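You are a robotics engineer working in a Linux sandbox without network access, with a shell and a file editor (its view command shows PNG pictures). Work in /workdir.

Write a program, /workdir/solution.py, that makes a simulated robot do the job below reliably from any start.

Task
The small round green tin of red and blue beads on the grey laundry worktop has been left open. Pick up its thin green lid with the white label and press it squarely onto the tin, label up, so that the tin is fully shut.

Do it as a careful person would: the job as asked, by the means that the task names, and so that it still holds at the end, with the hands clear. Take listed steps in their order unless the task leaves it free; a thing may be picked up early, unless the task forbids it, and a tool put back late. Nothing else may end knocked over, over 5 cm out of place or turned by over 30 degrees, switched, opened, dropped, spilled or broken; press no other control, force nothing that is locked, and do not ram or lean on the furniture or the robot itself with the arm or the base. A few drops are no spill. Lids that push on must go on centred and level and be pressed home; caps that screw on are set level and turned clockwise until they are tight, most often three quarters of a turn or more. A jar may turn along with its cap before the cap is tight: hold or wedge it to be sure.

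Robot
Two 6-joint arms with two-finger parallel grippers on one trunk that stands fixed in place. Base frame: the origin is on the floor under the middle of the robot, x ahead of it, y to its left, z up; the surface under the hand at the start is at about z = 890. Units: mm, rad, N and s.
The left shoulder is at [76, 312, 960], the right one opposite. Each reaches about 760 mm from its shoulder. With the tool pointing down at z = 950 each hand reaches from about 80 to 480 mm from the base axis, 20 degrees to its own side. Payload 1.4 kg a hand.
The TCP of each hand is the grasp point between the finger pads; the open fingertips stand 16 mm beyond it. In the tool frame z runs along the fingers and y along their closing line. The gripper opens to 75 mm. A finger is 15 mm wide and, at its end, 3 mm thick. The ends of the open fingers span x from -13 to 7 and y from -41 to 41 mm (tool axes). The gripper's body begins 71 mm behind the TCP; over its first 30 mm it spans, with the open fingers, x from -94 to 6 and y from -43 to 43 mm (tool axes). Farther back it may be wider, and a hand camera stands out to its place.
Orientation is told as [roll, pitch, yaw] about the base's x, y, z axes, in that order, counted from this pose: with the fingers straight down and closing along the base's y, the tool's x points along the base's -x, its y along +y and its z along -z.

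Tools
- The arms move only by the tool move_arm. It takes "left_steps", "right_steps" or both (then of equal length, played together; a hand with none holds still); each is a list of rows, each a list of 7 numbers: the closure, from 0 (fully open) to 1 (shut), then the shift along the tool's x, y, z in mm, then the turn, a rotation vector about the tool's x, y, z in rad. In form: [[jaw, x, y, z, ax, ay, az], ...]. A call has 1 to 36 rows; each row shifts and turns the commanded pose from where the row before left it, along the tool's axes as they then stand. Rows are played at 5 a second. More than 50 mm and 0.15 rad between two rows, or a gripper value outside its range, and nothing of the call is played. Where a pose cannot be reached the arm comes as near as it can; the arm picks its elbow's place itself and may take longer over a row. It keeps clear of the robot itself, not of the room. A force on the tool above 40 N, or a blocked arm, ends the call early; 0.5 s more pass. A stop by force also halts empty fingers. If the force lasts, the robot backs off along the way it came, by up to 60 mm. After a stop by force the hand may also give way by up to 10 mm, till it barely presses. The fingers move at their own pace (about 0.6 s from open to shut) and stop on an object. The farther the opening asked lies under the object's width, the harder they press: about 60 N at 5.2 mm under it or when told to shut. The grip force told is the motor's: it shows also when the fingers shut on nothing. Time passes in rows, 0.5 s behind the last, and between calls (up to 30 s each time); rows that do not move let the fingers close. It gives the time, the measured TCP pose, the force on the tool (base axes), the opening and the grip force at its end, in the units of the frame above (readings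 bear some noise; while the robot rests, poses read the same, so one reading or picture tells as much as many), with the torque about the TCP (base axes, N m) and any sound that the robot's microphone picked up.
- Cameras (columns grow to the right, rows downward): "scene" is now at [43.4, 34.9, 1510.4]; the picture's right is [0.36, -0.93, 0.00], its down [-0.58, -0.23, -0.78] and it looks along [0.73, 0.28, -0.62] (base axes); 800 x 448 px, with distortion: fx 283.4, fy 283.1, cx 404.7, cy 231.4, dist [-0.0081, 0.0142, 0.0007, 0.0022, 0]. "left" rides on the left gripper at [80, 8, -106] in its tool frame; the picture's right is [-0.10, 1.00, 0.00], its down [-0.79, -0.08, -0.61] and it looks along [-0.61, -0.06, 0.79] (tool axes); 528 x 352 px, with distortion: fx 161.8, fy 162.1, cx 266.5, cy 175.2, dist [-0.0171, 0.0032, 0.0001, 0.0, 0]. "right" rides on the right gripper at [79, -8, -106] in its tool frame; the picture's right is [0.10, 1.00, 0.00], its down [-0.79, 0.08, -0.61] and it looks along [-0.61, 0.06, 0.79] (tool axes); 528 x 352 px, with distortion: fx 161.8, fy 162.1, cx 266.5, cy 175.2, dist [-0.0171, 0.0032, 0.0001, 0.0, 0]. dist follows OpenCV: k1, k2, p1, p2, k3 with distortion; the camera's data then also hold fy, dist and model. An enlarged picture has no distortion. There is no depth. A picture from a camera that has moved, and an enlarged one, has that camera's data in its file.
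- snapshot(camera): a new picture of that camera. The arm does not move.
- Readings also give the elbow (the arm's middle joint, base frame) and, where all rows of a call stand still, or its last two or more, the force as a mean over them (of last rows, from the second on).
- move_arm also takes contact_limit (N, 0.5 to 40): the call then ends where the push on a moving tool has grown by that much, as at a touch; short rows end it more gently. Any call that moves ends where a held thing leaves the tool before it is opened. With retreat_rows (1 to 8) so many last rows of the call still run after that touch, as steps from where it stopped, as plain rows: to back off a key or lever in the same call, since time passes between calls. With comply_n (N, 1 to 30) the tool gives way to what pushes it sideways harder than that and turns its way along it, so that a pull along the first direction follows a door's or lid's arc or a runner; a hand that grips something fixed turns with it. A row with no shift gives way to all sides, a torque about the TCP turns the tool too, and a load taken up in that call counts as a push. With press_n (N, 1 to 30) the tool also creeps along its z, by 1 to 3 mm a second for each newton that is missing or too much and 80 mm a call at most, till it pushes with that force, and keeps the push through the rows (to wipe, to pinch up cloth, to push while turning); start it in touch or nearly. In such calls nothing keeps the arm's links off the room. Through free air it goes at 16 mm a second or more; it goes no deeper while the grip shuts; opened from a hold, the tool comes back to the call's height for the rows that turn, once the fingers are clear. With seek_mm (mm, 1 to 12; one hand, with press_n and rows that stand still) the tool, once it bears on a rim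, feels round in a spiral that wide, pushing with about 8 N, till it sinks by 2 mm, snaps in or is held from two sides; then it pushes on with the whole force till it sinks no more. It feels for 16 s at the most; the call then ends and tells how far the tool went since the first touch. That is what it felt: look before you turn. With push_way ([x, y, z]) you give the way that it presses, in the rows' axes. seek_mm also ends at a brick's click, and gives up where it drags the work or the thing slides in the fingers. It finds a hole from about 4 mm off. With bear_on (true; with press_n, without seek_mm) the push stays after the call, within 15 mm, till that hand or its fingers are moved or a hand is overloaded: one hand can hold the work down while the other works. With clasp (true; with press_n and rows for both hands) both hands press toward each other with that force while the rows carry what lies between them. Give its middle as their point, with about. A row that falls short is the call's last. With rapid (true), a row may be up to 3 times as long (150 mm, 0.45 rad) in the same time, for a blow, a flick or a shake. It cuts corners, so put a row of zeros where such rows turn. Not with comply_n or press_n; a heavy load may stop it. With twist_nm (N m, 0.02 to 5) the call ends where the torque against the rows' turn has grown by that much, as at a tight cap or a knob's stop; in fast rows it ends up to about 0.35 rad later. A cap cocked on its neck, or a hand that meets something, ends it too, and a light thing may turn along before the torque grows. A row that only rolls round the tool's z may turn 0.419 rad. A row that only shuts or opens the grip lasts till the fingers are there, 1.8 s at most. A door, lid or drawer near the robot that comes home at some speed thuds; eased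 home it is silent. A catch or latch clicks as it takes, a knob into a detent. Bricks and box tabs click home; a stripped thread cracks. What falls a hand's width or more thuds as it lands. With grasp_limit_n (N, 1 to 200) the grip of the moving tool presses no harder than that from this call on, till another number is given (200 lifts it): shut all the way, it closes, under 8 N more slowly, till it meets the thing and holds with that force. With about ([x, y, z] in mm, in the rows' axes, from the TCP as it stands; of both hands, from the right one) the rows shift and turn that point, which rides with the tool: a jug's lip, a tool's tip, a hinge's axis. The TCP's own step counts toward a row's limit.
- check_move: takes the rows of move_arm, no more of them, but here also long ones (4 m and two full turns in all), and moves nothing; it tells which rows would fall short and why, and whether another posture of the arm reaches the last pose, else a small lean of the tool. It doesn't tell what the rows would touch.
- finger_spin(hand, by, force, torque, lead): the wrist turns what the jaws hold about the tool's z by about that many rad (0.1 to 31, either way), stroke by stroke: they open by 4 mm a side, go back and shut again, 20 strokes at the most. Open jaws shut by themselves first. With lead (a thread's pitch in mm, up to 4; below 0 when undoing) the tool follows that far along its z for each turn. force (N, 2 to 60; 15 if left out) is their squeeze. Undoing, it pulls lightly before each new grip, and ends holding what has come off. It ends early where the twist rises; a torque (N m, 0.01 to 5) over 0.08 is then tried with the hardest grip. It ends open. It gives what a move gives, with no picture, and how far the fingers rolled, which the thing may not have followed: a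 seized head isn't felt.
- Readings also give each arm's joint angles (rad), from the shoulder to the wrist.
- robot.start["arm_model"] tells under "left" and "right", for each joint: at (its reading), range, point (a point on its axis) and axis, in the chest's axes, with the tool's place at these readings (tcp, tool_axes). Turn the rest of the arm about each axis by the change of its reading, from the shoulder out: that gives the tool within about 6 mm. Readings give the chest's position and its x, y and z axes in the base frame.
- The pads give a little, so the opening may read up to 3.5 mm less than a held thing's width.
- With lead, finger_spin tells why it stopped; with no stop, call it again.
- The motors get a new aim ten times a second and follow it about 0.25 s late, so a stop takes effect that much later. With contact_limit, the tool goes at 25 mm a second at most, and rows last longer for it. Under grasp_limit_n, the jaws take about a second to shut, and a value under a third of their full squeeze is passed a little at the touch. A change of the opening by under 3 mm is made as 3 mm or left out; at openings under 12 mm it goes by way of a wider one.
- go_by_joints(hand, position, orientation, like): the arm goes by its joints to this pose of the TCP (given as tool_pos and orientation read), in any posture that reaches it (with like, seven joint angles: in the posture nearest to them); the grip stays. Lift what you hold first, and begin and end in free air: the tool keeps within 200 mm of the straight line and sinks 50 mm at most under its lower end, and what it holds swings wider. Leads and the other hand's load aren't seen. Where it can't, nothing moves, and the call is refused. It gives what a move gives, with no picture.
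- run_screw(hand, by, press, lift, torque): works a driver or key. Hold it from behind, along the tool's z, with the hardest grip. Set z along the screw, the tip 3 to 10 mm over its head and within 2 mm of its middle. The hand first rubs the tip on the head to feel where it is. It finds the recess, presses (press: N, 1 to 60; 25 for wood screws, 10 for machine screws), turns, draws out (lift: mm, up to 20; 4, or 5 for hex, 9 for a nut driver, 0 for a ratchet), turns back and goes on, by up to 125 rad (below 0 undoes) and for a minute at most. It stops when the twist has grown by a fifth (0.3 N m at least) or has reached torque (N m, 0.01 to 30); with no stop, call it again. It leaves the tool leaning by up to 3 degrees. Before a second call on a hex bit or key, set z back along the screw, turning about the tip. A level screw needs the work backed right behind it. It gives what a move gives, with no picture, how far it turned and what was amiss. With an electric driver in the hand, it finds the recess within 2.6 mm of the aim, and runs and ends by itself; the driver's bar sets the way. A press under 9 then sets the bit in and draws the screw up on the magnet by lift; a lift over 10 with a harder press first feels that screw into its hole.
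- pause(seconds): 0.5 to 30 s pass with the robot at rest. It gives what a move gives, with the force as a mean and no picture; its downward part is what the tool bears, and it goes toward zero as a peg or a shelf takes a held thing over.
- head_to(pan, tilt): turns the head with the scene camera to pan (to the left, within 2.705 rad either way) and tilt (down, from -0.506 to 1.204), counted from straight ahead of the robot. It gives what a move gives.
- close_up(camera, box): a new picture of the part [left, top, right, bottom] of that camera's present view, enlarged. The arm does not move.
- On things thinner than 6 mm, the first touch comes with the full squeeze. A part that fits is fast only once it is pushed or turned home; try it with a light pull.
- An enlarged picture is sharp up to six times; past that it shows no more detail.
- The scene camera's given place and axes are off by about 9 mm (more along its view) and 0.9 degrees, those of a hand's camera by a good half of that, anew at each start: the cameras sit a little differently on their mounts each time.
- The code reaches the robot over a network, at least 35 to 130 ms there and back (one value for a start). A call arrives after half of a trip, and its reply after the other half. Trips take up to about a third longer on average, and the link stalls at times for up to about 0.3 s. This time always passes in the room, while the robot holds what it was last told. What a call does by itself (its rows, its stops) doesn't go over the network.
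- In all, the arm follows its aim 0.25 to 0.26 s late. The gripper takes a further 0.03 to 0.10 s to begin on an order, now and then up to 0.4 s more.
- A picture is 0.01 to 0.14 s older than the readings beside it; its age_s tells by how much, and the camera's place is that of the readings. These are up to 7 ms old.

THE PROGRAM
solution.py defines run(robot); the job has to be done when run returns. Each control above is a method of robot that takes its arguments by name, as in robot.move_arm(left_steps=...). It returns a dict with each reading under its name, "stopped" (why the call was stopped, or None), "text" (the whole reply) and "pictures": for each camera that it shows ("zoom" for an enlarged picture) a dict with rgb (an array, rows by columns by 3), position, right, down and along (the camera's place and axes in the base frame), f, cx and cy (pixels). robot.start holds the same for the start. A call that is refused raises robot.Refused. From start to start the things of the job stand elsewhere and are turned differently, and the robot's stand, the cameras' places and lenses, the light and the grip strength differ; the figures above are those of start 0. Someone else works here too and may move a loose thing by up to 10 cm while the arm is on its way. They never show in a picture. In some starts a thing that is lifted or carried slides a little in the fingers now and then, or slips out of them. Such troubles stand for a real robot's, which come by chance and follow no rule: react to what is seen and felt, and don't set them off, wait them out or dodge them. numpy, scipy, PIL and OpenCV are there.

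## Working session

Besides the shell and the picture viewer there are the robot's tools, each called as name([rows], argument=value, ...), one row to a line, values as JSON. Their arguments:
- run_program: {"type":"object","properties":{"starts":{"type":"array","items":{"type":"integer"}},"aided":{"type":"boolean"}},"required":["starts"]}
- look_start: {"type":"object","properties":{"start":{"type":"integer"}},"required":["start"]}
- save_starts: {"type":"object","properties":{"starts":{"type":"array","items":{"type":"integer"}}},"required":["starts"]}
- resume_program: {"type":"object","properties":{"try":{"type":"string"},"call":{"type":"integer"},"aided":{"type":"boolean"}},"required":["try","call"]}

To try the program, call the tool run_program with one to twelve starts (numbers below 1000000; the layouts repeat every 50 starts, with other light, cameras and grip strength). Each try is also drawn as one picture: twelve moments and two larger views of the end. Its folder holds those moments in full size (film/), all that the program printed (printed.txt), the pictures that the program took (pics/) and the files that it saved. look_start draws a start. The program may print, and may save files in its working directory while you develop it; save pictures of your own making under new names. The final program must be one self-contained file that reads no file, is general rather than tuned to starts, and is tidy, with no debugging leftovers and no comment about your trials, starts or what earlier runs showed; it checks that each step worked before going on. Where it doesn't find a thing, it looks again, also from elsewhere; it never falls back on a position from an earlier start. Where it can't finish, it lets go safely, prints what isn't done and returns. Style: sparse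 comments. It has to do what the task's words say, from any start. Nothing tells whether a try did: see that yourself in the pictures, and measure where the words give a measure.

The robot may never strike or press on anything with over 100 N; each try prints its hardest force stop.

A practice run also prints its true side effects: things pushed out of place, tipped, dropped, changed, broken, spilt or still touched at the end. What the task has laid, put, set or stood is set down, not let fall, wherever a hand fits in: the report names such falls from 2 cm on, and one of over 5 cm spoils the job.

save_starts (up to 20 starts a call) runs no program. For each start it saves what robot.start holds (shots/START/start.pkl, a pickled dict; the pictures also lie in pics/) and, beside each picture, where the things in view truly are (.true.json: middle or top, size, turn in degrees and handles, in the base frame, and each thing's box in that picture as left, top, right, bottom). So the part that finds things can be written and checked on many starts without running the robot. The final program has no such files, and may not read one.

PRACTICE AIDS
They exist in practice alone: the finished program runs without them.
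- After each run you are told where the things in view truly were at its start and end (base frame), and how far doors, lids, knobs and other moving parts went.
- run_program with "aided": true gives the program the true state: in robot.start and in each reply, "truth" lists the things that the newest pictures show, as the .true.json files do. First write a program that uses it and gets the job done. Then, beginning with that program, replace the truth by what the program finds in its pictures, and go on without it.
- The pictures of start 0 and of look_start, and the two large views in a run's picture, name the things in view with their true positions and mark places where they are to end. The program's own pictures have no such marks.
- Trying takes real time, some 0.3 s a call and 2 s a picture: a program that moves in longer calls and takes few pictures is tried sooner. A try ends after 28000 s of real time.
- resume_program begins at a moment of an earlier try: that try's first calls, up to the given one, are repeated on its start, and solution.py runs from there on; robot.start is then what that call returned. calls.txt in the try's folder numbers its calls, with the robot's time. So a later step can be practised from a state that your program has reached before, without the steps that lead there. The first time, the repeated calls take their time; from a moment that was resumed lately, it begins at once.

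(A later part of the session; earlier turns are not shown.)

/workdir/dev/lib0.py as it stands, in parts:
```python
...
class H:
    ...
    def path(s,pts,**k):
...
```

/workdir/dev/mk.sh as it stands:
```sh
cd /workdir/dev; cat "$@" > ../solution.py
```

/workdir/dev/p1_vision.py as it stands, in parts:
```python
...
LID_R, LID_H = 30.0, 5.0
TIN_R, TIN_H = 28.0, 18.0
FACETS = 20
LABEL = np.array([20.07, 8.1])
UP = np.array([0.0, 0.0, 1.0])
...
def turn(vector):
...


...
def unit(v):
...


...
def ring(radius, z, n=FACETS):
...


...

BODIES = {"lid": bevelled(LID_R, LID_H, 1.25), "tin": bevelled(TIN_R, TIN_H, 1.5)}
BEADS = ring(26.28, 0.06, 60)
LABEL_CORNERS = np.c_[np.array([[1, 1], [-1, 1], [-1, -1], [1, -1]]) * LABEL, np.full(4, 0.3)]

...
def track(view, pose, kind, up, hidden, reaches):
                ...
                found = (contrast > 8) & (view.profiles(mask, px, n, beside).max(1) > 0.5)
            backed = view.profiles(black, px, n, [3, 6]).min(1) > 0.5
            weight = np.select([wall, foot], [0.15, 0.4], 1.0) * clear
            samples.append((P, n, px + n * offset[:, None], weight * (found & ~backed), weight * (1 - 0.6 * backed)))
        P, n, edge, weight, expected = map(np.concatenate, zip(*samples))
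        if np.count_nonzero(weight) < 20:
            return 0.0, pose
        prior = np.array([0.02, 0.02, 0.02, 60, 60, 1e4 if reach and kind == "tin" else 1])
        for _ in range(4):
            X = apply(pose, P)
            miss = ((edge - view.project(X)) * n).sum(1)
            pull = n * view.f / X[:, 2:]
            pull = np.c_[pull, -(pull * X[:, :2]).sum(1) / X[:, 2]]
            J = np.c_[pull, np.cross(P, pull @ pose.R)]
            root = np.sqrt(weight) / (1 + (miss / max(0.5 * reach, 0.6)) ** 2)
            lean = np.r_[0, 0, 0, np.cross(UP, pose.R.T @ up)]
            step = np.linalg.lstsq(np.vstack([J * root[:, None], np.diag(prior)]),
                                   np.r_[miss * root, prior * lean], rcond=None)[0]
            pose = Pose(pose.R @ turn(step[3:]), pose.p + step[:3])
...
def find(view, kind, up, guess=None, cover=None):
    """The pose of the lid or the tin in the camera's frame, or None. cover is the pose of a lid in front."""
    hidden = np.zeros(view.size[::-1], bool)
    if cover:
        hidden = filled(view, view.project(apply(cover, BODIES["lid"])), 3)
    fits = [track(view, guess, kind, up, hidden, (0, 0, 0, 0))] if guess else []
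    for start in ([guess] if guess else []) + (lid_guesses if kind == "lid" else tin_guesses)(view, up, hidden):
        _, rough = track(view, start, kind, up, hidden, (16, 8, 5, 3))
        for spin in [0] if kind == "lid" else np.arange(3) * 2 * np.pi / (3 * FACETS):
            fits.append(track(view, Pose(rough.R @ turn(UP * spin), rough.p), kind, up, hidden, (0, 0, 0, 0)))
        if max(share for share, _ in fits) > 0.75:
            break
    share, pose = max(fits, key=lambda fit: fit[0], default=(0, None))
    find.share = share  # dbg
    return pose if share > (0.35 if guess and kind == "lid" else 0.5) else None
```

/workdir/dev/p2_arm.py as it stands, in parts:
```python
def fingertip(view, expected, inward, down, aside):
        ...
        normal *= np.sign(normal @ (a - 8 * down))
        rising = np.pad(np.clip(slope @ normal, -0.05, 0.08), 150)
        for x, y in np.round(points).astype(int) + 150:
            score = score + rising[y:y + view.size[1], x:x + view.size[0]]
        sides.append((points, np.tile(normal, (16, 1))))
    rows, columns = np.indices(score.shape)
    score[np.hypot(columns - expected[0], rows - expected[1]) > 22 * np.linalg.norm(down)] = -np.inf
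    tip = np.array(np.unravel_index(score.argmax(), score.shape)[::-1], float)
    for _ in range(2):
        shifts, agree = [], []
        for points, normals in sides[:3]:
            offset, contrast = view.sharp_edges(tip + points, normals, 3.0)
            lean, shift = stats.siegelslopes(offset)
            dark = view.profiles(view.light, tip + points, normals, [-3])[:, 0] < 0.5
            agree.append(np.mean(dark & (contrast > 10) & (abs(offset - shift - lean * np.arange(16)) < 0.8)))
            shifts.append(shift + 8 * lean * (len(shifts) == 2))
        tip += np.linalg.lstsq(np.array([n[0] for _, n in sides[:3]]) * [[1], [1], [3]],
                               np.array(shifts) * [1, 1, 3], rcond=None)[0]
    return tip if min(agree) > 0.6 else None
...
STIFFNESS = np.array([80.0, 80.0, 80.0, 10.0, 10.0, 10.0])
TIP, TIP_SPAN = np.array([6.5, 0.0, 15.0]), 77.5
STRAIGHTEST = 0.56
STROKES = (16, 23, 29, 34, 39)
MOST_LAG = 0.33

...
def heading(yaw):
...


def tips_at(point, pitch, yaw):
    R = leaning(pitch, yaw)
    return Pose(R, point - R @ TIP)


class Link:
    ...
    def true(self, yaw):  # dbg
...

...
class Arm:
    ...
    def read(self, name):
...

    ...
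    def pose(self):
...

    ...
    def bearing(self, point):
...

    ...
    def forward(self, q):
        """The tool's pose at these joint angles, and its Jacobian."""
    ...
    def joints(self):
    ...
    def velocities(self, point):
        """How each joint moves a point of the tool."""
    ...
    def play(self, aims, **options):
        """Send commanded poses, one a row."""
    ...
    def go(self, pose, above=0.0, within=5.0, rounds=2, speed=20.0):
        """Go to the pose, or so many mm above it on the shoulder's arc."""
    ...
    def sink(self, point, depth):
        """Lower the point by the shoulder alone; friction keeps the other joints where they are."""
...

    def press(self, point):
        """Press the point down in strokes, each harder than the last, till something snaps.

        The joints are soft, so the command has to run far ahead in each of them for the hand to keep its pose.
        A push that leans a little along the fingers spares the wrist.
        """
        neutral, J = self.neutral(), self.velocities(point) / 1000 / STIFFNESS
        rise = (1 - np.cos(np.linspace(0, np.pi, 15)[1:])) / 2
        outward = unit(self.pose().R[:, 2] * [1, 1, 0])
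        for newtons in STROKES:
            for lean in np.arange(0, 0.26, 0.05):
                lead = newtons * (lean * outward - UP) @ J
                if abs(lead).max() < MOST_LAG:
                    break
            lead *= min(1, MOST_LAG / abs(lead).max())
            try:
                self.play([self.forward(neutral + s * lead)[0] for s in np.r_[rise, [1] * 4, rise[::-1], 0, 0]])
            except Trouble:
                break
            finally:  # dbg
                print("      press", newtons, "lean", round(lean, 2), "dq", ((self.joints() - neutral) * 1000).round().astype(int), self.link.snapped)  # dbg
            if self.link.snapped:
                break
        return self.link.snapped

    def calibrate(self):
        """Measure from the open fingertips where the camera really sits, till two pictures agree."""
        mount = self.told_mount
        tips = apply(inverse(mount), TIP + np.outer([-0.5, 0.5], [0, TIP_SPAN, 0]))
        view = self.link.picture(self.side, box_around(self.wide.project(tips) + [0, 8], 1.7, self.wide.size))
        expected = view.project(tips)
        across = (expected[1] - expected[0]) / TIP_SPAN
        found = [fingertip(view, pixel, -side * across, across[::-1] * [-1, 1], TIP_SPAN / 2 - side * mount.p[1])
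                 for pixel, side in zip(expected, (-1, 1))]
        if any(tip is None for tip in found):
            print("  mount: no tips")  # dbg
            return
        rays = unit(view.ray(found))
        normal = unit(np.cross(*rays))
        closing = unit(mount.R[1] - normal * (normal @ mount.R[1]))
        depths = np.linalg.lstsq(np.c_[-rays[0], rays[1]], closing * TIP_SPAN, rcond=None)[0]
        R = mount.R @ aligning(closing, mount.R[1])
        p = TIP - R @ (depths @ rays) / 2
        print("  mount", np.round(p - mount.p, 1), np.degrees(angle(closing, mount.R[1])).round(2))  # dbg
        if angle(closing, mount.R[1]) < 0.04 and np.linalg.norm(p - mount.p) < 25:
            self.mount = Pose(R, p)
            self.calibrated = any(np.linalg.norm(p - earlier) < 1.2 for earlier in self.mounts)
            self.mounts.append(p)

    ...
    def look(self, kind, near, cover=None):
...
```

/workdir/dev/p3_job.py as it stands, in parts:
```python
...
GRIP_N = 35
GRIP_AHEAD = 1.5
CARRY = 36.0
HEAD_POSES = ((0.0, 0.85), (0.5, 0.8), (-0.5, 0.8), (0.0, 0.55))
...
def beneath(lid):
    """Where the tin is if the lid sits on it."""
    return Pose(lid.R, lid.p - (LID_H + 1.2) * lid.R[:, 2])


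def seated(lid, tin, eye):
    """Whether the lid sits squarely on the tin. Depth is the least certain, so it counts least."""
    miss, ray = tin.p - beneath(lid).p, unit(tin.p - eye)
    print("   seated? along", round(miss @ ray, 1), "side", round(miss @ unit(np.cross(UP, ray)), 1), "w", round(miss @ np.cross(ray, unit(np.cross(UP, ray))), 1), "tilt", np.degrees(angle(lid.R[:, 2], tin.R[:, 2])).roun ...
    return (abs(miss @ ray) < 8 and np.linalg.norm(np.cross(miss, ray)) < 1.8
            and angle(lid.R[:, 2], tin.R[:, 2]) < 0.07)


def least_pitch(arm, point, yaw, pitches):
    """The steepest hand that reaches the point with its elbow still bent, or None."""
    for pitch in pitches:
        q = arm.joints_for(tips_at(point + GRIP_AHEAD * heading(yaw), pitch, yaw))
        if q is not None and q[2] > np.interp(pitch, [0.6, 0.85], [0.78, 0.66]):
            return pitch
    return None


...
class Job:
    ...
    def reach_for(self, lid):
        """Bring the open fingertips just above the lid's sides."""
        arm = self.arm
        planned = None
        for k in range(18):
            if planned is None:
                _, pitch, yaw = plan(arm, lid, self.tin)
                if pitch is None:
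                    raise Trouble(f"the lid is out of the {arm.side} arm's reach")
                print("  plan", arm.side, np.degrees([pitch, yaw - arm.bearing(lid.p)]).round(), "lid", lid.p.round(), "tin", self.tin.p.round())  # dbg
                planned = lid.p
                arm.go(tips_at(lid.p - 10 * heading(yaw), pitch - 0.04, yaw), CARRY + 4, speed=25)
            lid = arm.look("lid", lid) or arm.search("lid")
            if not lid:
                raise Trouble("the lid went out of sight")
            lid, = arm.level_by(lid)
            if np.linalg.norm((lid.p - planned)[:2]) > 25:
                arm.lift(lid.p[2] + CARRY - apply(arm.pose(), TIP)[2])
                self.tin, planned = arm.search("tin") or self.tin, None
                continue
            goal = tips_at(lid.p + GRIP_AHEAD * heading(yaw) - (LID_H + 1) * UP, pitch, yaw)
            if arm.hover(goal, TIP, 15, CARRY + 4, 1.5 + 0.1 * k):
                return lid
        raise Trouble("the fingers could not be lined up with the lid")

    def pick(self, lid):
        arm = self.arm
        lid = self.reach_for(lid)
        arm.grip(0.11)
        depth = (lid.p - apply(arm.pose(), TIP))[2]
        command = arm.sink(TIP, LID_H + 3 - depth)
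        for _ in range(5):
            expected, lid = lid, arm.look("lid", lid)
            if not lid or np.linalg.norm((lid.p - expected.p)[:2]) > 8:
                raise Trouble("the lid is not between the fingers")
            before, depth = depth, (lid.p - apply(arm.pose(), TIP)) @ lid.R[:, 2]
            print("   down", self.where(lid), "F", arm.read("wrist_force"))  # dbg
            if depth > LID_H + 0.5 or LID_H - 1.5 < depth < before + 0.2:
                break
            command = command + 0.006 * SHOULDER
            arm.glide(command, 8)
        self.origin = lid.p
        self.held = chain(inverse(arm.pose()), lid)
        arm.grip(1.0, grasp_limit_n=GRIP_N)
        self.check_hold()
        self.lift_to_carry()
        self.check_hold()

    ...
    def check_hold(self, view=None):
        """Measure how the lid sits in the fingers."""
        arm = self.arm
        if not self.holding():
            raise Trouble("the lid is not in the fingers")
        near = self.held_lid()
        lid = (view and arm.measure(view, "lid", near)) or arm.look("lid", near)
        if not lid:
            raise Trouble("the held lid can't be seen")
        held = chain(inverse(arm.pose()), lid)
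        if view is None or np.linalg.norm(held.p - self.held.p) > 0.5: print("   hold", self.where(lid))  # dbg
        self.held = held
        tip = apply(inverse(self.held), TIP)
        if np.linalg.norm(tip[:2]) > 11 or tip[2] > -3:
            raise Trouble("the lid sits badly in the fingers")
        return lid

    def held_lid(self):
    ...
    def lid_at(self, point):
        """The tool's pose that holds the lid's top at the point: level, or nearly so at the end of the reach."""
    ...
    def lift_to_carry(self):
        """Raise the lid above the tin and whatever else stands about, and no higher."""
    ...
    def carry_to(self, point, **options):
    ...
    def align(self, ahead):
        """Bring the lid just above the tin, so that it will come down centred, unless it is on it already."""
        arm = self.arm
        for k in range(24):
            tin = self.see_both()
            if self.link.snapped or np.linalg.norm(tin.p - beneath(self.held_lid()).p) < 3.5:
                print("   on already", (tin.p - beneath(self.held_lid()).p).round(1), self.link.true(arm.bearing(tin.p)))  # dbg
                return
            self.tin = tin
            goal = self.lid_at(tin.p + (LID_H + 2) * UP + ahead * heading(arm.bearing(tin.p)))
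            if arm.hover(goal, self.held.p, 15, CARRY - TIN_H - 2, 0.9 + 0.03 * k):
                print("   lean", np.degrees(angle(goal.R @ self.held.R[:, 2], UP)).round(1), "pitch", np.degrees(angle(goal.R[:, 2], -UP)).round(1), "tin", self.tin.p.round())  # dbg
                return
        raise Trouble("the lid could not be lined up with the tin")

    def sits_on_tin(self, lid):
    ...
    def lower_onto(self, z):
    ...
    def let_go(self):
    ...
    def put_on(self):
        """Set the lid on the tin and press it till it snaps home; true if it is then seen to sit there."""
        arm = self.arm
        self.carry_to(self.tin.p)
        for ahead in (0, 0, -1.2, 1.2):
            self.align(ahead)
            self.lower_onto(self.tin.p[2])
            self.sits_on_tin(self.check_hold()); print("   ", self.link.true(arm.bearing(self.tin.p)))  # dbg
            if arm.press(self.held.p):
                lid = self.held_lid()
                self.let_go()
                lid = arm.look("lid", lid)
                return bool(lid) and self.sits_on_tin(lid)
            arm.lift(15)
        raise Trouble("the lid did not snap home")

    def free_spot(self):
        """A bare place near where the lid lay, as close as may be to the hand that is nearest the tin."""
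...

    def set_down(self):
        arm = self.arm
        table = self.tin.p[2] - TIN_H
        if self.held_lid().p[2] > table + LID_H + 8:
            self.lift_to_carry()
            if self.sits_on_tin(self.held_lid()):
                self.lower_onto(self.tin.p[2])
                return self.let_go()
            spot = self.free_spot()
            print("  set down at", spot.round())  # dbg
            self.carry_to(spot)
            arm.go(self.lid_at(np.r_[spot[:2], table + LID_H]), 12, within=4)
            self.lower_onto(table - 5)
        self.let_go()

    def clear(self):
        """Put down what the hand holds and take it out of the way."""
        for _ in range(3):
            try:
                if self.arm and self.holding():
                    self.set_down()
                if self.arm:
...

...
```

```bash
cd /workdir/dev; python - <<'E'
s=open('p1_vision.py').read()
s=s.replace("np.array([20.07, 8.1])","np.array([20.05, 8.08])").replace("np.full(4, 0.3)","np.full(4, 0.25)").replace("TIN_H, 1.5)}","TIN_H, 1.45)}").replace("ring(26.28, 0.06, 60)","ring(26.25, 0.05, 60)")
s=s.replace('(0.35 if guess and kind == "lid" else 0.5)','(0.4 if guess and kind == "lid" else 0.5)')
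open('p1_vision.py','w').write(s)

s=open('p2_arm.py').read()
a=s.index('    def press(self, point):'); b=s.index('    def calibrate(self):')
s=s[:a]+'''    def press(self, point):
        """Press the point down in strokes, each harder than the last, till something snaps.

        The joints are soft, so the command has to run far ahead in each of them for the hand to keep its pose.
        Where the wrist would give too much, the push leans a little along the fingers.
        """
        rise = (1 - np.cos(np.linspace(0, np.pi, 15)[1:])) / 2
        outward = unit(self.pose().R[:, 2] * [1, 1, 0])
        neutral, J = self.neutral(), self.velocities(point) / 1000 / STIFFNESS
        for newtons in STROKES:
            leads = [newtons * (lean * outward - UP) @ J for lean in (0, 0.05, 0.1, 0.15)]
            lead = next((lead for lead in leads if abs(lead).max() < 0.33), leads[-1])
            with suppress(Trouble):
                self.play([self.forward(neutral + s * lead)[0] for s in np.r_[rise, [1] * 4, rise[::-1], 0, 0]])
            print("      press", newtons, "lead", lead.round(2), "dq", ((self.joints() - neutral) * 1000).round().astype(int), self.link.snapped)  # dbg
            if self.link.snapped:
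                break
        return self.link.snapped

'''+s[b:]
s=s.replace("STROKES = (16, 23, 29, 34, 39)\nMOST_LAG = 0.33","STROKES = (13, 16, 19, 22, 25, 28, 32, 37)")
open('p2_arm.py','w').write(s)

s=open('p3_job.py').read()
s=s.replace("GRIP_AHEAD = 1.5\n","")
s=s.replace("tips_at(point + GRIP_AHEAD * heading(yaw), pitch, yaw)","tips_at(point, pitch, yaw)")
s=s.replace("lid.p + GRIP_AHEAD * heading(yaw) - (LID_H + 1) * UP","lid.p - (LID_H - 0.5) * UP")
s=s.replace("(LID_H + 1.2) * lid.R","(LID_H + 0.5) * lid.R")
s=s.replace("command = arm.sink(TIP, LID_H + 3 - depth)","command = arm.sink(TIP, LID_H + 2 - depth)")
s=s.replace("if depth > LID_H + 0.5 or LID_H - 1.5 < depth < before + 0.2:","if depth > LID_H - 0.5 or LID_H - 2.2 < depth < before + 0.2:")
s=s.replace("or tip[2] > -3:","or tip[2] > -2.2:")
s=s.replace("0.9 + 0.03 * k","1.0 + 0.04 * k")
s=s.replace("return (abs(miss @ ray) < 8 and","return (abs(miss @ ray) < 6 and")
s=s.replace('''        for ahead in (0, 0, -1.2, 1.2):
            self.align(ahead)
            self.lower_onto(self.tin.p[2])
            self.sits_on_tin(self.check_hold()); print("   ", self.link.true(arm.bearing(self.tin.p)))  # dbg
            if arm.press(self.held.p):
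''','''        for k, ahead in enumerate((0, 0, 0, -1.5, 1.5)):
            self.align(ahead)
            self.lower_onto(self.tin.p[2])
            lid = self.check_hold()
            tin = arm.look("tin", beneath(lid), lid)
            centred = np.linalg.norm((tin.p - lid.p)[:2]) < 3 if tin else False
            print("    landed", tin and (turn(-UP * arm.bearing(self.tin.p)) @ (tin.p - beneath(lid).p)).round(1), round(find.share, 2), self.link.true(arm.bearing(self.tin.p)))  # dbg
            if (centred or k > 0 or self.link.snapped) and arm.press(self.held.p):
''')
a=s.index('    def set_down(self):'); b=s.index('    def clear(self):')
s=s[:a]+'''    def set_down(self):
        """Lay the lid back on the worktop or, if it clings to the tin, leave it there."""
        table = self.tin.p[2] - TIN_H
        if self.held_lid().p[2] > table + LID_H + 8:
            self.lift_to_carry()
            if self.link.snapped or self.sits_on_tin(self.held_lid()):
                self.lower_onto(self.tin.p[2])
            else:
                spot = self.free_spot()
                print("  set down at", spot.round())  # dbg
                self.carry_to(spot)
                self.arm.go(self.lid_at(np.r_[spot[:2], table + LID_H]), 12, within=4)
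                self.lower_onto(table - 5)
        self.let_go()

'''+s[b:]
s=s.replace("for _ in range(2):\n        try:\n            shut","for _ in range(4):\n        try:\n            shut")
open('p3_job.py','w').write(s)
E
sh mk.sh p1_vision.py p2_arm.py p3_job.py; python -c "import sys; sys.path.insert(0,'..'); import solution"; grep -n GRIP_AHEAD ../solution.py
```

```text
(no output)
```

run_program(starts=[4,8,9,13,16,19,23,26], aided=true)

```text
start 4: the program ran to its end; ended at 84 s after 79 calls; force stops 0; side effects: none; picture: runs/028_start4/film.png
truly, at the start (base frame, mm): small notions tin middle [628.0, 6.0, 899.0], turned 97.0 degrees; thimble middle [517.0, -200.0, 900.0], turned 90.0 degrees; sock middle [547.0, 395.0, 895.0], its own corners (two of the hem, then the upper outer ends) [[699.0, 513.0, 899.0], [497.0, 470.0, 892.0], [432.0, 232.0, 893.0], [511.0, 218.0, 894.0]], the middle of its top edge [576.0, 438.0, 892.0], 100% lying open; laundry capsule middle [795.0, -183.0, 898.0], turned 151.0 degrees; laundry capsule middle [793.0, -122.0, 899.0], turned 131.0 degrees; washing machine program dial middle [296.0, -95.0, 776.0], turned to -0.0 degrees (shut 0.0, open 315.0); notions tin lid middle [470.0, 70.0, 892.0], turned 90.0 degrees; laundry capsule middle [800.0, -57.0, 898.0], turned 111.0 degrees; laundry capsule middle [793.0, 0.0, 899.0], turned 90.0 degrees
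truly, at the end (base frame, mm): small notions tin middle [630.0, 7.0, 899.0], turned 98.0 degrees; thimble middle [517.0, -200.0, 900.0], turned 90.0 degrees; washing machine start button middle [304.0, -355.0, 760.0], slid to -0.0 (shut 0.0, open 2.0); washing machine power button middle [304.0, -250.0, 760.0], slid to -0.0 (shut 0.0, open 2.0); sock middle [547.0, 395.0, 895.0], its own corners (two of the hem, then the upper outer ends) [[699.0, 513.0, 899.0], [497.0, 470.0, 892.0], [432.0, 232.0, 893.0], [511.0, 218.0, 894.0]], the middle of its top edge [576.0, 438.0, 892.0], 100% lying open; washing machine program dial middle [296.0, -95.0, 776.0], turned to -0.0 degrees (shut 0.0, open 315.0)
truly, parts that move: washing machine program dial turns from 0 (shut) to 315 (open) degrees: -0 at the start, -0 to -0 on the way, -0 at the end; washing machine power button slides from 0 (shut) to 2 (open) mm: -0 at the start, -0 to -0 on the way, -0 at the end; washing machine start button slides from 0 (shut) to 2 (open) mm: -0 at the start, -0 to -0 on the way, -0 at the end; washing machine soap drawer slides from 0 (shut) to 200 (open) mm: 0 at the start, 0 to 0 on the way, 0 at the end; washer water valve turns from 0 (shut) to 90 (open) degrees: 0 at the start, 0 to 0 on the way, 0 at the end
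-12.6] TRUE [  0.    0.  -14.5]
   lean 0.0 pitch 47.3 tin [630.   8. 909.]
   hold tip-lid [-1.4 -0.1 -3.9] n [-1.  -0.3] z 915.5 sh 0.63 w 57.4 32.9
    landed [-0.3 -0.1 -1.5] 0.61 TRUE [ 0.   0.  -2.5]
      press 13 lead [ 0.    0.1   0.07  0.21  0.   -0.  ] dq [-2  1 -5 -1 -4 -2] False
   # 69.5 heard: snap
      press 16 lead [ 0.    0.13  0.08  0.26  0.   -0.  ] dq [-2 -6 13 -9 -3 -3] True
   seated? along 0.8 side 0.1 w -0.2 tilt 0.4 0.73
The lid has snapped home and the tin is shut.
                                                                                                                                                                                                                                                                                                                                                                                                                                                                                                                                                                                                                                                                                                                                                                                                                                                                                                                                                                                                                                                                                                                                                                                                                                                                                                                                                                                                                                                                                                                                                                                                                                                                                                                                                                                                                                                                                                                                                                              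                                                                                                  .

start 8: the program ran to its end; ended at 82 s after 58 calls; force stops 0; side effects: none; picture: runs/028_start8/film.png
truly, at the start (base frame, mm): small notions tin middle [604.0, 41.0, 899.0], turned 58.0 degrees; washing machine start button middle [354.0, -355.0, 760.0], slid to -0.0 (shut 0.0, open 2.0); washing machine power button middle [354.0, -250.0, 760.0], slid to -0.0 (shut 0.0, open 2.0); washing machine program dial middle [346.0, -95.0, 776.0], turned to -0.0 degrees (shut 0.0, open 315.0); washing machine soap drawer middle [437.0, 86.0, 770.0], slid to 0.0 (shut 0.0, open 200.0); thimble middle [567.0, -200.0, 900.0], turned 90.0 degrees; sock middle [597.0, 395.0, 895.0], its own corners (two of the hem, then the upper outer ends) [[749.0, 513.0, 899.0], [547.0, 470.0, 892.0], [482.0, 232.0, 893.0], [561.0, 218.0, 894.0]], the middle of its top edge [626.0, 438.0, 892.0], 100% lying open; notions tin lid middle [520.0, 70.0, 892.0], turned 90.0 degrees; right laundry door middle [377.0, 475.0, 476.0], turned to 0.0 degrees (shut 0.0, open 90.0)
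truly, at the end (base frame, mm): small notions tin middle [605.0, 42.0, 899.0], turned 58.0 degrees; washing machine power button middle [354.0, -250.0, 760.0], slid to -0.0 (shut 0.0, open 2.0); washing machine start button middle [354.0, -355.0, 760.0], slid to -0.0 (shut 0.0, open 2.0); washing machine program dial middle [346.0, -95.0, 776.0], turned to -0.0 degrees (shut 0.0, open 315.0); thimble middle [567.0, -200.0, 900.0], turned 90.0 degrees; sock middle [597.0, 395.0, 895.0], its own corners (two of the hem, then the upper outer ends) [[749.0, 513.0, 899.0], [547.0, 470.0, 892.0], [482.0, 232.0, 893.0], [561.0, 218.0, 894.0]], the middle of its top edge [626.0, 438.0, 892.0], 100% lying open; washing machine soap drawer middle [437.0, 86.0, 770.0], slid to 0.0 (shut 0.0, open 200.0); notions tin lid middle [605.0, 42.0, 911.0], turned 92.0 degrees
truly, parts that move: washing machine start button slides from 0 (shut) to 2 (open) mm: -0 at the start, -0 to -0 on the way, -0 at the end; washing machine power button slides from 0 (shut) to 2 (open) mm: -0 at the start, -0 to -0 on the way, -0 at the end; washing machine program dial turns from 0 (shut) to 315 (open) degrees: -0 at the start, -0 to -0 on the way, -0 at the end; washing machine soap drawer slides from 0 (shut) to 200 (open) mm: 0 at the start, 0 to 0 on the way, 0 at the end; right laundry door turns from 0 (shut) to 90 (open) degrees: 0 at the start, 0 to 0 on the way, 0 at the end; washer water valve turns from 0 (shut) to 90 (open) degrees: 0 at the start, 0 to 0 on the way, 0 at the end
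1.3] 0.65 TRUE [-0.4  0.9 -1.5]
      press 13 lead [ 0.    0.09  0.06  0.16  0.01 -0.  ] dq [-1 -1  2 -5  2  3] False
      press 16 lead [ 0.    0.12  0.07  0.2   0.01 -0.  ] dq [-1 -5  9 -9  2  3] False
      press 19 lead [ 0.    0.14  0.09  0.23  0.01 -0.  ] dq [ 0 -3 -3  8  4  2] False
   # 68.5 heard: snap
      press 22 lead [ 0.    0.16  0.1   0.27  0.01 -0.  ] dq [ 1 -6 12 -3  6  2] True
   seated? along -0.1 side 0.0 w 0.1 tilt 0.5 0.93
The lid has snapped home and the tin is shut.
                                                                                                                                                                                                                                                                                                                                                                                                                                                                                                                                                                                                                                                                                                                                                                                                                                                                                                                                                                                                                                                                                                                                                                                                                                                                                                                                                                                                                                                                                                                                                                                                                                                                                                                                                                                                                                                                                                                                                                              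                                                                                                  .

start 9: the program ran to its end; ended at 75 s after 55 calls; force stops 0; side effects: none; picture: runs/028_start9/film.png
truly, at the start (base frame, mm): small notions tin middle [515.0, 1.0, 899.0], turned -136.0 degrees; thimble middle [517.0, -200.0, 900.0], turned 90.0 degrees; sock middle [547.0, 395.0, 895.0], its own corners (two of the hem, then the upper outer ends) [[699.0, 513.0, 899.0], [497.0, 470.0, 892.0], [432.0, 232.0, 893.0], [511.0, 218.0, 894.0]], the middle of its top edge [576.0, 438.0, 892.0], 100% lying open; notions tin lid middle [470.0, 70.0, 892.0], turned 90.0 degrees; washing machine power button middle [304.0, -250.0, 760.0], slid to -0.0 (shut 0.0, open 2.0); washing machine start button middle [304.0, -355.0, 760.0], slid to -0.0 (shut 0.0, open 2.0); laundry capsule middle [795.0, -183.0, 898.0], turned 151.0 degrees; washing machine soap drawer middle [387.0, 86.0, 770.0], slid to 0.0 (shut 0.0, open 200.0); laundry capsule middle [793.0, -122.0, 899.0], turned 131.0 degrees; washing machine program dial middle [296.0, -95.0, 776.0], turned to -0.0 degrees (shut 0.0, open 315.0); laundry capsule middle [800.0, -57.0, 898.0], turned 111.0 degrees; laundry capsule middle [793.0, 0.0, 899.0], turned 90.0 degrees
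truly, at the end (base frame, mm): small notions tin middle [513.0, 4.0, 899.0], turned -136.0 degrees; thimble middle [517.0, -200.0, 900.0], turned 90.0 degrees; sock middle [547.0, 395.0, 895.0], its own corners (two of the hem, then the upper outer ends) [[699.0, 513.0, 899.0], [497.0, 470.0, 892.0], [432.0, 232.0, 893.0], [511.0, 218.0, 894.0]], the middle of its top edge [576.0, 438.0, 892.0], 100% lying open; notions tin lid middle [513.0, 4.0, 911.0], turned 86.0 degrees; washing machine power button middle [304.0, -250.0, 760.0], slid to -0.0 (shut 0.0, open 2.0); washing machine start button middle [304.0, -355.0, 760.0], slid to -0.0 (shut 0.0, open 2.0); laundry capsule middle [795.0, -183.0, 898.0], turned 151.0 degrees; laundry capsule middle [793.0, -122.0, 899.0], turned 131.0 degrees; washing machine soap drawer middle [387.0, 86.0, 770.0], slid to 0.0 (shut 0.0, open 200.0); washing machine program dial middle [296.0, -95.0, 776.0], turned to -0.0 degrees (shut 0.0, open 315.0); laundry capsule middle [800.0, -57.0, 898.0], turned 111.0 degrees; laundry capsule middle [793.0, 0.0, 899.0], turned 90.0 degrees
truly, parts that move: washing machine power button slides from 0 (shut) to 2 (open) mm: -0 at the start, -0 to -0 on the way, -0 at the end; washing machine start button slides from 0 (shut) to 2 (open) mm: -0 at the start, -0 to -0 on the way, -0 at the end; washing machine soap drawer slides from 0 (shut) to 200 (open) mm: 0 at the start, 0 to 0 on the way, 0 at the end; washing machine program dial turns from 0 (shut) to 315 (open) degrees: -0 at the start, -0 to -0 on the way, -0 at the end; washer water valve turns from 0 (shut) to 90 (open) degrees: 0 at the start, 0 to 0 on the way, 0 at the end
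 0.2 -1.7] 0.9 TRUE [ 0.   0.  -2.5]
      press 13 lead [ 0.    0.09  0.05  0.1   0.   -0.  ] dq [2 3 3 2 1 3] False
      press 16 lead [ 0.    0.1   0.07  0.13  0.   -0.  ] dq [ 1  2  1  5 -1  3] False
      press 19 lead [ 0.    0.12  0.08  0.15  0.   -0.  ] dq [-1  2 -1  7 -3  3] False
   # 61.6 heard: snap
      press 22 lead [ 0.    0.14  0.09  0.17  0.   -0.  ] dq [ 0  1 11  0 -1  4] True
   seated? along -0.1 side -0.0 w 0.0 tilt 0.3 0.92
The lid has snapped home and the tin is shut.
                                                                                                                                                                                                                                                                                                                                                                                                                                                                                                                                                                                                                                                                                                                                                                                                                                                                                                                                                                                                                                                                                                                                                                                                                                                                                                                                                                                                                                                                                                                                                                                                                                                                                                                                                                                                                                                                                                                                                                              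                                                                                                  .

start 13: the program ran to its end; ended at 210 s after 190 calls; force stops 0; side effects: none; picture: runs/028_start13/film.png
truly, at the start (base frame, mm): small notions tin middle [641.0, -37.0, 899.0], turned 71.0 degrees; washing machine power button middle [404.0, -350.0, 760.0], slid to -0.0 (shut 0.0, open 2.0); washing machine program dial middle [396.0, -195.0, 776.0], turned to -0.0 degrees (shut 0.0, open 315.0); washing machine start button middle [404.0, -455.0, 760.0], slid to -0.0 (shut 0.0, open 2.0); thimble middle [617.0, -300.0, 900.0], turned 90.0 degrees; sock middle [647.0, 295.0, 895.0], its own corners (two of the hem, then the upper outer ends) [[799.0, 413.0, 899.0], [597.0, 370.0, 892.0], [532.0, 132.0, 893.0], [611.0, 118.0, 894.0]], the middle of its top edge [676.0, 338.0, 892.0], 100% lying open; washing machine soap drawer middle [487.0, -14.0, 770.0], slid to 0.0 (shut 0.0, open 200.0); notions tin lid middle [570.0, -30.0, 892.0], turned 90.0 degrees; right laundry door middle [427.0, 375.0, 476.0], turned to 0.0 degrees (shut 0.0, open 90.0)
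truly, at the end (base frame, mm): small notions tin middle [710.0, -44.0, 899.0], turned 71.0 degrees; washing machine power button middle [404.0, -350.0, 760.0], slid to -0.0 (shut 0.0, open 2.0); thimble middle [617.0, -300.0, 900.0], turned 90.0 degrees; washing machine program dial middle [396.0, -195.0, 776.0], turned to -0.0 degrees (shut 0.0, open 315.0); washing machine start button middle [404.0, -455.0, 760.0], slid to -0.0 (shut 0.0, open 2.0); sock middle [647.0, 295.0, 895.0], its own corners (two of the hem, then the upper outer ends) [[799.0, 413.0, 899.0], [597.0, 370.0, 892.0], [532.0, 132.0, 893.0], [611.0, 118.0, 894.0]], the middle of its top edge [676.0, 338.0, 892.0], 100% lying open; washing machine soap drawer middle [487.0, -14.0, 770.0], slid to 0.0 (shut 0.0, open 200.0); notions tin lid middle [547.0, -22.0, 892.0], turned 92.0 degrees; right laundry door middle [427.0, 375.0, 476.0], turned to 0.0 degrees (shut 0.0, open 90.0)
truly, parts that move: washing machine power button slides from 0 (shut) to 2 (open) mm: -0 at the start, -0 to -0 on the way, -0 at the end; washing machine program dial turns from 0 (shut) to 315 (open) degrees: -0 at the start, -0 to -0 on the way, -0 at the end; washing machine start button slides from 0 (shut) to 2 (open) mm: -0 at the start, -0 to -0 on the way, -0 at the end; washing machine soap drawer slides from 0 (shut) to 200 (open) mm: 0 at the start, 0 to 0 on the way, 0 at the end; right laundry door turns from 0 (shut) to 90 (open) degrees: 0 at the start, 0 to 0 on the way, 0 at the end; washer water valve turns from 0 (shut) to 90 (open) degrees: 0 at the start, 0 to 0 on the way, 0 at the end
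  down tip-lid [ 2.2 -0.1 -3.5] n [0.1 0. ] z 898.5 sh 0.95 w 65.9 0.1 F [-11.3  -6.1  -1.9]
   down tip-lid [ 2.2 -0.1 -3.5] n [ 0.1 -0.1] z 898.4 sh 0.95 w 65.9 0.1 F [-9.3 -5.   0.6]
   hold tip-lid [ 2.3  0.1 -3.7] n [0.1 0.3] z 898.3 sh 0.93 w 58.2 32.4
   hold tip-lid [ 2.5  0.1 -3.6] n [-3.3  0.1] z 932.3 sh 0.92 w 58.2 32.7
Starting over: a pose is out of the right arm's reach.
   seated? no tin 0.0
  set down at [546. -20. 898.]
Not done: the lid could not be pressed home on the tin.
                                                                                                                                                                                                                                                                                                                                                                                                                                                                                                                                                                                                                                                                                                                                                                                                                                                                                                                                                                                                                                                                                                                                                                                                                                                                                                                                                                                                                                                                                                                                                                                                                                                                                                                                                                                                                                                                                                                                                                              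                                                                                                  .

start 16: the program ran to its end; ended at 100 s after 74 calls; force stops 0; side effects: none; picture: runs/028_start16/film.png
truly, at the start (base frame, mm): small notions tin middle [601.0, -95.0, 899.0], turned 148.0 degrees; washing machine power button middle [354.0, -250.0, 760.0], slid to -0.0 (shut 0.0, open 2.0); washing machine start button middle [354.0, -355.0, 760.0], slid to -0.0 (shut 0.0, open 2.0); washing machine program dial middle [346.0, -95.0, 776.0], turned to -0.0 degrees (shut 0.0, open 315.0); washing machine soap drawer middle [437.0, 86.0, 770.0], slid to 0.0 (shut 0.0, open 200.0); thimble middle [567.0, -200.0, 900.0], turned 90.0 degrees; sock middle [597.0, 395.0, 895.0], its own corners (two of the hem, then the upper outer ends) [[749.0, 513.0, 899.0], [547.0, 470.0, 892.0], [482.0, 232.0, 893.0], [561.0, 218.0, 894.0]], the middle of its top edge [626.0, 438.0, 892.0], 100% lying open; notions tin lid middle [520.0, 70.0, 892.0], turned 90.0 degrees
truly, at the end (base frame, mm): small notions tin middle [600.0, -95.0, 899.0], turned 150.0 degrees; washing machine soap drawer middle [437.0, 86.0, 770.0], slid to 0.0 (shut 0.0, open 200.0); sock middle [597.0, 395.0, 895.0], its own corners (two of the hem, then the upper outer ends) [[749.0, 513.0, 899.0], [547.0, 470.0, 892.0], [482.0, 232.0, 893.0], [561.0, 218.0, 894.0]], the middle of its top edge [626.0, 438.0, 892.0], 100% lying open; thimble middle [567.0, -200.0, 900.0], turned 90.0 degrees; washing machine start button middle [354.0, -355.0, 760.0], slid to -0.0 (shut 0.0, open 2.0); washing machine power button middle [354.0, -250.0, 760.0], slid to -0.0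 (shut 0.0, open 2.0); washing machine program dial middle [346.0, -95.0, 776.0], turned to -0.0 degrees (shut 0.0, open 315.0); notions tin lid middle [600.0, -95.0, 911.0], turned 72.0 degrees
truly, parts that move: washing machine power button slides from 0 (shut) to 2 (open) mm: -0 at the start, -0 to -0 on the way, -0 at the end; washing machine start button slides from 0 (shut) to 2 (open) mm: -0 at the start, -0 to -0 on the way, -0 at the end; washing machine program dial turns from 0 (shut) to 315 (open) degrees: -0 at the start, -0 to -0 on the way, -0 at the end; washing machine soap drawer slides from 0 (shut) to 200 (open) mm: 0 at the start, 0 to 0 on the way, 0 at the end; washer water valve turns from 0 (shut) to 90 (open) degrees: 0 at the start, 0 to 0 on the way, 0 at the end
.75 TRUE [ 0.   0.  -2.5]
      press 13 lead [ 0.    0.09  0.06  0.14  0.   -0.  ] dq [ 0 -7  2 -2 -2  1] False
      press 16 lead [ 0.    0.11  0.07  0.18  0.   -0.  ] dq [-1 -4  0 -5 -3  0] False
      press 19 lead [ 0.    0.13  0.09  0.21  0.01 -0.  ] dq [  1  -6   5 -11  -1   3] False
   # 83.6 heard: snap
      press 22 lead [ 0.    0.15  0.1   0.24  0.01 -0.  ] dq [-2 -7  7 -7 -2  3] True
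   seated? along 1.2 side 0.1 w -0.2 tilt 0.2 0.79
The lid has snapped home and the tin is shut.
                                                                                                                                                                                                                                                                                                                                                                                                                                                                                                                                                                                                                                                                                                                                                                                                                                                                                                                                                                                                                                                                                                                                                                                                                                                                                                                                                                                                                                                                                                                                                                                                                                                                                                                                                                                                                                                                                                                                                                                                                                                                                .

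start 19: the program ran to its end; ended at 155 s after 136 calls; force stops 0; side effects: none; picture: runs/028_start19/film.png
truly, at the start (base frame, mm): small notions tin middle [656.0, -87.0, 899.0], turned 92.0 degrees; washing machine start button middle [454.0, -305.0, 760.0], slid to -0.0 (shut 0.0, open 2.0); washing machine power button middle [454.0, -200.0, 760.0], slid to -0.0 (shut 0.0, open 2.0); washing machine soap drawer middle [537.0, 136.0, 770.0], slid to 0.0 (shut 0.0, open 200.0); washing machine program dial middle [446.0, -45.0, 776.0], turned to -0.0 degrees (shut 0.0, open 315.0); notions tin lid middle [620.0, 120.0, 892.0], turned 90.0 degrees; thimble middle [667.0, -150.0, 900.0], turned 90.0 degrees; sock middle [697.0, 445.0, 895.0], its own corners (two of the hem, then the upper outer ends) [[849.0, 563.0, 899.0], [647.0, 520.0, 892.0], [582.0, 282.0, 893.0], [661.0, 268.0, 894.0]], the middle of its top edge [726.0, 488.0, 892.0], 100% lying open
truly, at the end (base frame, mm): small notions tin middle [660.0, -85.0, 899.0], turned 91.0 degrees; washing machine start button middle [454.0, -305.0, 760.0], slid to -0.0 (shut 0.0, open 2.0); washing machine power button middle [454.0, -200.0, 760.0], slid to -0.0 (shut 0.0, open 2.0); sock middle [697.0, 445.0, 895.0], its own corners (two of the hem, then the upper outer ends) [[849.0, 563.0, 899.0], [647.0, 520.0, 892.0], [582.0, 282.0, 893.0], [661.0, 268.0, 894.0]], the middle of its top edge [726.0, 488.0, 892.0], 100% lying open; washing machine soap drawer middle [537.0, 136.0, 770.0], slid to 0.0 (shut 0.0, open 200.0); thimble middle [667.0, -150.0, 900.0], turned 90.0 degrees; washing machine program dial middle [446.0, -45.0, 776.0], turned to -0.0 degrees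 (shut 0.0, open 315.0); notions tin lid middle [660.0, -85.0, 911.0], turned 61.0 degrees
truly, parts that move: washing machine start button slides from 0 (shut) to 2 (open) mm: -0 at the start, -0 to -0 on the way, -0 at the end; washing machine power button slides from 0 (shut) to 2 (open) mm: -0 at the start, -0 to -0 on the way, -0 at the end; washing machine soap drawer slides from 0 (shut) to 200 (open) mm: 0 at the start, 0 to 0 on the way, 0 at the end; washing machine program dial turns from 0 (shut) to 315 (open) degrees: -0 at the start, -0 to -0 on the way, -0 at the end; washer water valve turns from 0 (shut) to 90 (open) degrees: 0 at the start, 0 to 0 on the way, 0 at the end
TRUE [ -1.3  -0.6 -16.5]
   lean 0.0 pitch 44.9 tin [660. -87. 904.]
   hold tip-lid [ 0.8 -0.2 -3.6] n [ 0.2 -0.1] z 910.4 sh 0.70 w 58.5 31.2
    landed [ 0.5  0.2 -1.5] 0.82 TRUE [ 0.   0.  -1.5]
      press 13 lead [ 0.    0.1   0.06  0.18 -0.   -0.  ] dq [ -1   4 -10   8   0   0] False
   # 142.0 heard: snap
      press 16 lead [ 0.    0.12  0.08  0.23 -0.   -0.  ] dq [ 0  2  2 -7 -1  0] True
   seated? along 0.9 side 0.1 w -0.2 tilt 0.3 0.92
The lid has snapped home and the tin is shut.
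                                                                                                                                                                                                                                                                                                                                                                                                                                                                                                                                                                                                                                                                                                                                                                                                                                                                                                                                                                                                                                                                                                                                                                                                                                                                                                                                                                                                                                                                                                                                                                                                                                                                                                                                                                                                                                                                                                                                                                                                                                                                                .

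start 23: the program ran to its end; ended at 86 s after 60 calls; force stops 0; side effects: none; picture: runs/028_start23/film.png
truly, at the start (base frame, mm): small notions tin middle [639.0, -90.0, 899.0], turned -126.0 degrees; thimble middle [517.0, -200.0, 900.0], turned 90.0 degrees; sock middle [547.0, 395.0, 895.0], its own corners (two of the hem, then the upper outer ends) [[699.0, 513.0, 899.0], [497.0, 470.0, 892.0], [432.0, 232.0, 893.0], [511.0, 218.0, 894.0]], the middle of its top edge [576.0, 438.0, 892.0], 100% lying open; laundry capsule middle [795.0, -183.0, 898.0], turned 151.0 degrees; laundry capsule middle [793.0, -122.0, 899.0], turned 131.0 degrees; washing machine program dial middle [296.0, -95.0, 776.0], turned to -0.0 degrees (shut 0.0, open 315.0); notions tin lid middle [470.0, 70.0, 892.0], turned 90.0 degrees; laundry capsule middle [800.0, -57.0, 898.0], turned 111.0 degrees; laundry capsule middle [793.0, 0.0, 899.0], turned 90.0 degrees
truly, at the end (base frame, mm): small notions tin middle [640.0, -90.0, 899.0], turned -125.0 degrees; thimble middle [517.0, -200.0, 900.0], turned 90.0 degrees; washing machine start button middle [304.0, -355.0, 760.0], slid to -0.0 (shut 0.0, open 2.0); washing machine power button middle [304.0, -250.0, 760.0], slid to -0.0 (shut 0.0, open 2.0); sock middle [547.0, 395.0, 895.0], its own corners (two of the hem, then the upper outer ends) [[699.0, 513.0, 899.0], [497.0, 470.0, 892.0], [432.0, 232.0, 893.0], [511.0, 218.0, 894.0]], the middle of its top edge [576.0, 438.0, 892.0], 100% lying open; washing machine program dial middle [296.0, -95.0, 776.0], turned to -0.0 degrees (shut 0.0, open 315.0); notions tin lid middle [640.0, -90.0, 911.0], turned 70.0 degrees
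truly, parts that move: washing machine program dial turns from 0 (shut) to 315 (open) degrees: -0 at the start, -0 to -0 on the way, -0 at the end; washing machine start button slides from 0 (shut) to 2 (open) mm: -0 at the start, -0 to -0 on the way, -0 at the end; washing machine soap drawer slides from 0 (shut) to 200 (open) mm: 0 at the start, 0 to 0 on the way, 0 at the end; washer water valve turns from 0 (shut) to 90 (open) degrees: 0 at the start, 0 to 0 on the way, 0 at the end; washing machine power button slides from 0 (shut) to 2 (open) mm: -0 at the start, -0 to -0 on the way, -0 at the end
2.1] 0.53 TRUE [-0.3 -0.9 -1.5]
      press 13 lead [ 0.    0.1   0.06  0.18 -0.01  0.  ] dq [ 0  1  5 -2 -4  0] False
      press 16 lead [ 0.    0.12  0.08  0.22 -0.01  0.  ] dq [ 1  4 -5  3 -5  0] False
      press 19 lead [ 0.    0.14  0.09  0.26 -0.01  0.  ] dq [ 1  7 -9  9 -4 -1] False
   # 71.8 heard: snap
      press 22 lead [ 0.    0.17  0.11  0.3  -0.02  0.  ] dq [ 0  6 -4 11 -6 -2] True
   seated? along 1.2 side 0.0 w -0.3 tilt 0.4 0.79
The lid has snapped home and the tin is shut.
                                                                                                                                                                                                                                                                                                                                                                                                                                                                                                                                                                                                                                                                                                                                                                                                                                                                                                                                                                                                                                                                                                                                                                                                                                                                                                                                          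                                                                                                                                                                                                                                                                                                                                                                                                                                                                                                                                                                                                                                                                                                                                      .

start 26: the program ran to its end; ended at 70 s after 56 calls; force stops 0; side effects: none; picture: runs/028_start26/film.png
truly, at the start (base frame, mm): small notions tin middle [629.0, -74.0, 899.0], turned -134.0 degrees; thimble middle [517.0, -200.0, 900.0], turned 90.0 degrees; sock middle [547.0, 395.0, 895.0], its own corners (two of the hem, then the upper outer ends) [[699.0, 513.0, 899.0], [497.0, 470.0, 892.0], [432.0, 232.0, 893.0], [511.0, 218.0, 894.0]], the middle of its top edge [576.0, 438.0, 892.0], 100% lying open; notions tin lid middle [470.0, 70.0, 892.0], turned 90.0 degrees; washing machine power button middle [304.0, -250.0, 760.0], slid to -0.0 (shut 0.0, open 2.0); washing machine soap drawer middle [387.0, 86.0, 770.0], slid to 0.0 (shut 0.0, open 200.0); laundry capsule middle [795.0, -183.0, 898.0], turned 151.0 degrees; laundry capsule middle [793.0, -122.0, 899.0], turned 131.0 degrees; washing machine program dial middle [296.0, -95.0, 776.0], turned to -0.0 degrees (shut 0.0, open 315.0); laundry capsule middle [800.0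, -57.0, 898.0], turned 111.0 degrees; laundry capsule middle [793.0, 0.0, 899.0], turned 90.0 degrees
truly, at the end (base frame, mm): small notions tin middle [627.0, -75.0, 899.0], turned -135.0 degrees; thimble middle [517.0, -200.0, 900.0], turned 90.0 degrees; sock middle [547.0, 395.0, 895.0], its own corners (two of the hem, then the upper outer ends) [[699.0, 513.0, 899.0], [497.0, 470.0, 892.0], [432.0, 232.0, 893.0], [511.0, 218.0, 894.0]], the middle of its top edge [576.0, 438.0, 892.0], 100% lying open; washing machine start button middle [304.0, -355.0, 760.0], slid to -0.0 (shut 0.0, open 2.0); washing machine power button middle [304.0, -250.0, 760.0], slid to -0.0 (shut 0.0, open 2.0); washing machine soap drawer middle [387.0, 86.0, 770.0], slid to 0.0 (shut 0.0, open 200.0); washing machine program dial middle [296.0, -95.0, 776.0], turned to -0.0 degrees (shut 0.0, open 315.0); notions tin lid middle [627.0, -75.0, 911.0], turned 69.0 degrees
truly, parts that move: washing machine power button slides from 0 (shut) to 2 (open) mm: -0 at the start, -0 to -0 on the way, -0 at the end; washing machine soap drawer slides from 0 (shut) to 200 (open) mm: 0 at the start, 0 to 0 on the way, 0 at the end; washing machine program dial turns from 0 (shut) to 315 (open) degrees: -0 at the start, -0 to -0 on the way, -0 at the end; washing machine start button slides from 0 (shut) to 2 (open) mm: -0 at the start, -0 to -0 on the way, -0 at the end; washer water valve turns from 0 (shut) to 90 (open) degrees: 0 at the start, 0 to 0 on the way, 0 at the end
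-16.4] TRUE [  0.    0.  -18.5]
   lean 0.0 pitch 39.4 tin [631. -73. 916.]
   hold tip-lid [ 0.3 -0.  -3.7] n [-0.7 -0.3] z 921.2 sh 0.81 w 58.4 35.6
    landed [ 0.1  0.  -1.3] 0.74 TRUE [ 0.   0.  -1.5]
      press 13 lead [ 0.    0.1   0.06  0.17  0.01 -0.  ] dq [ 0 -3  4 -8  1 -2] False
   # 57.3 heard: snap
      press 16 lead [ 0.    0.12  0.08  0.21  0.01 -0.  ] dq [ 2 -5 10 -6  3 -2] True
   seated? along 1.4 side 0.0 w -0.2 tilt 0.1 0.82
The lid has snapped home and the tin is shut.
                                                                                                                                                                                                                                                                                                                                                                                                                                                                                                                                                                                                                                                                                                                                                                                                                                                                                                                                                                                                                                                                                                                                                                                                                                                                                                                                                                                                                                                                                                                                                                                                                                                                                                                                                                                                                                                                                                                                                                              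                                                                                                  .
```

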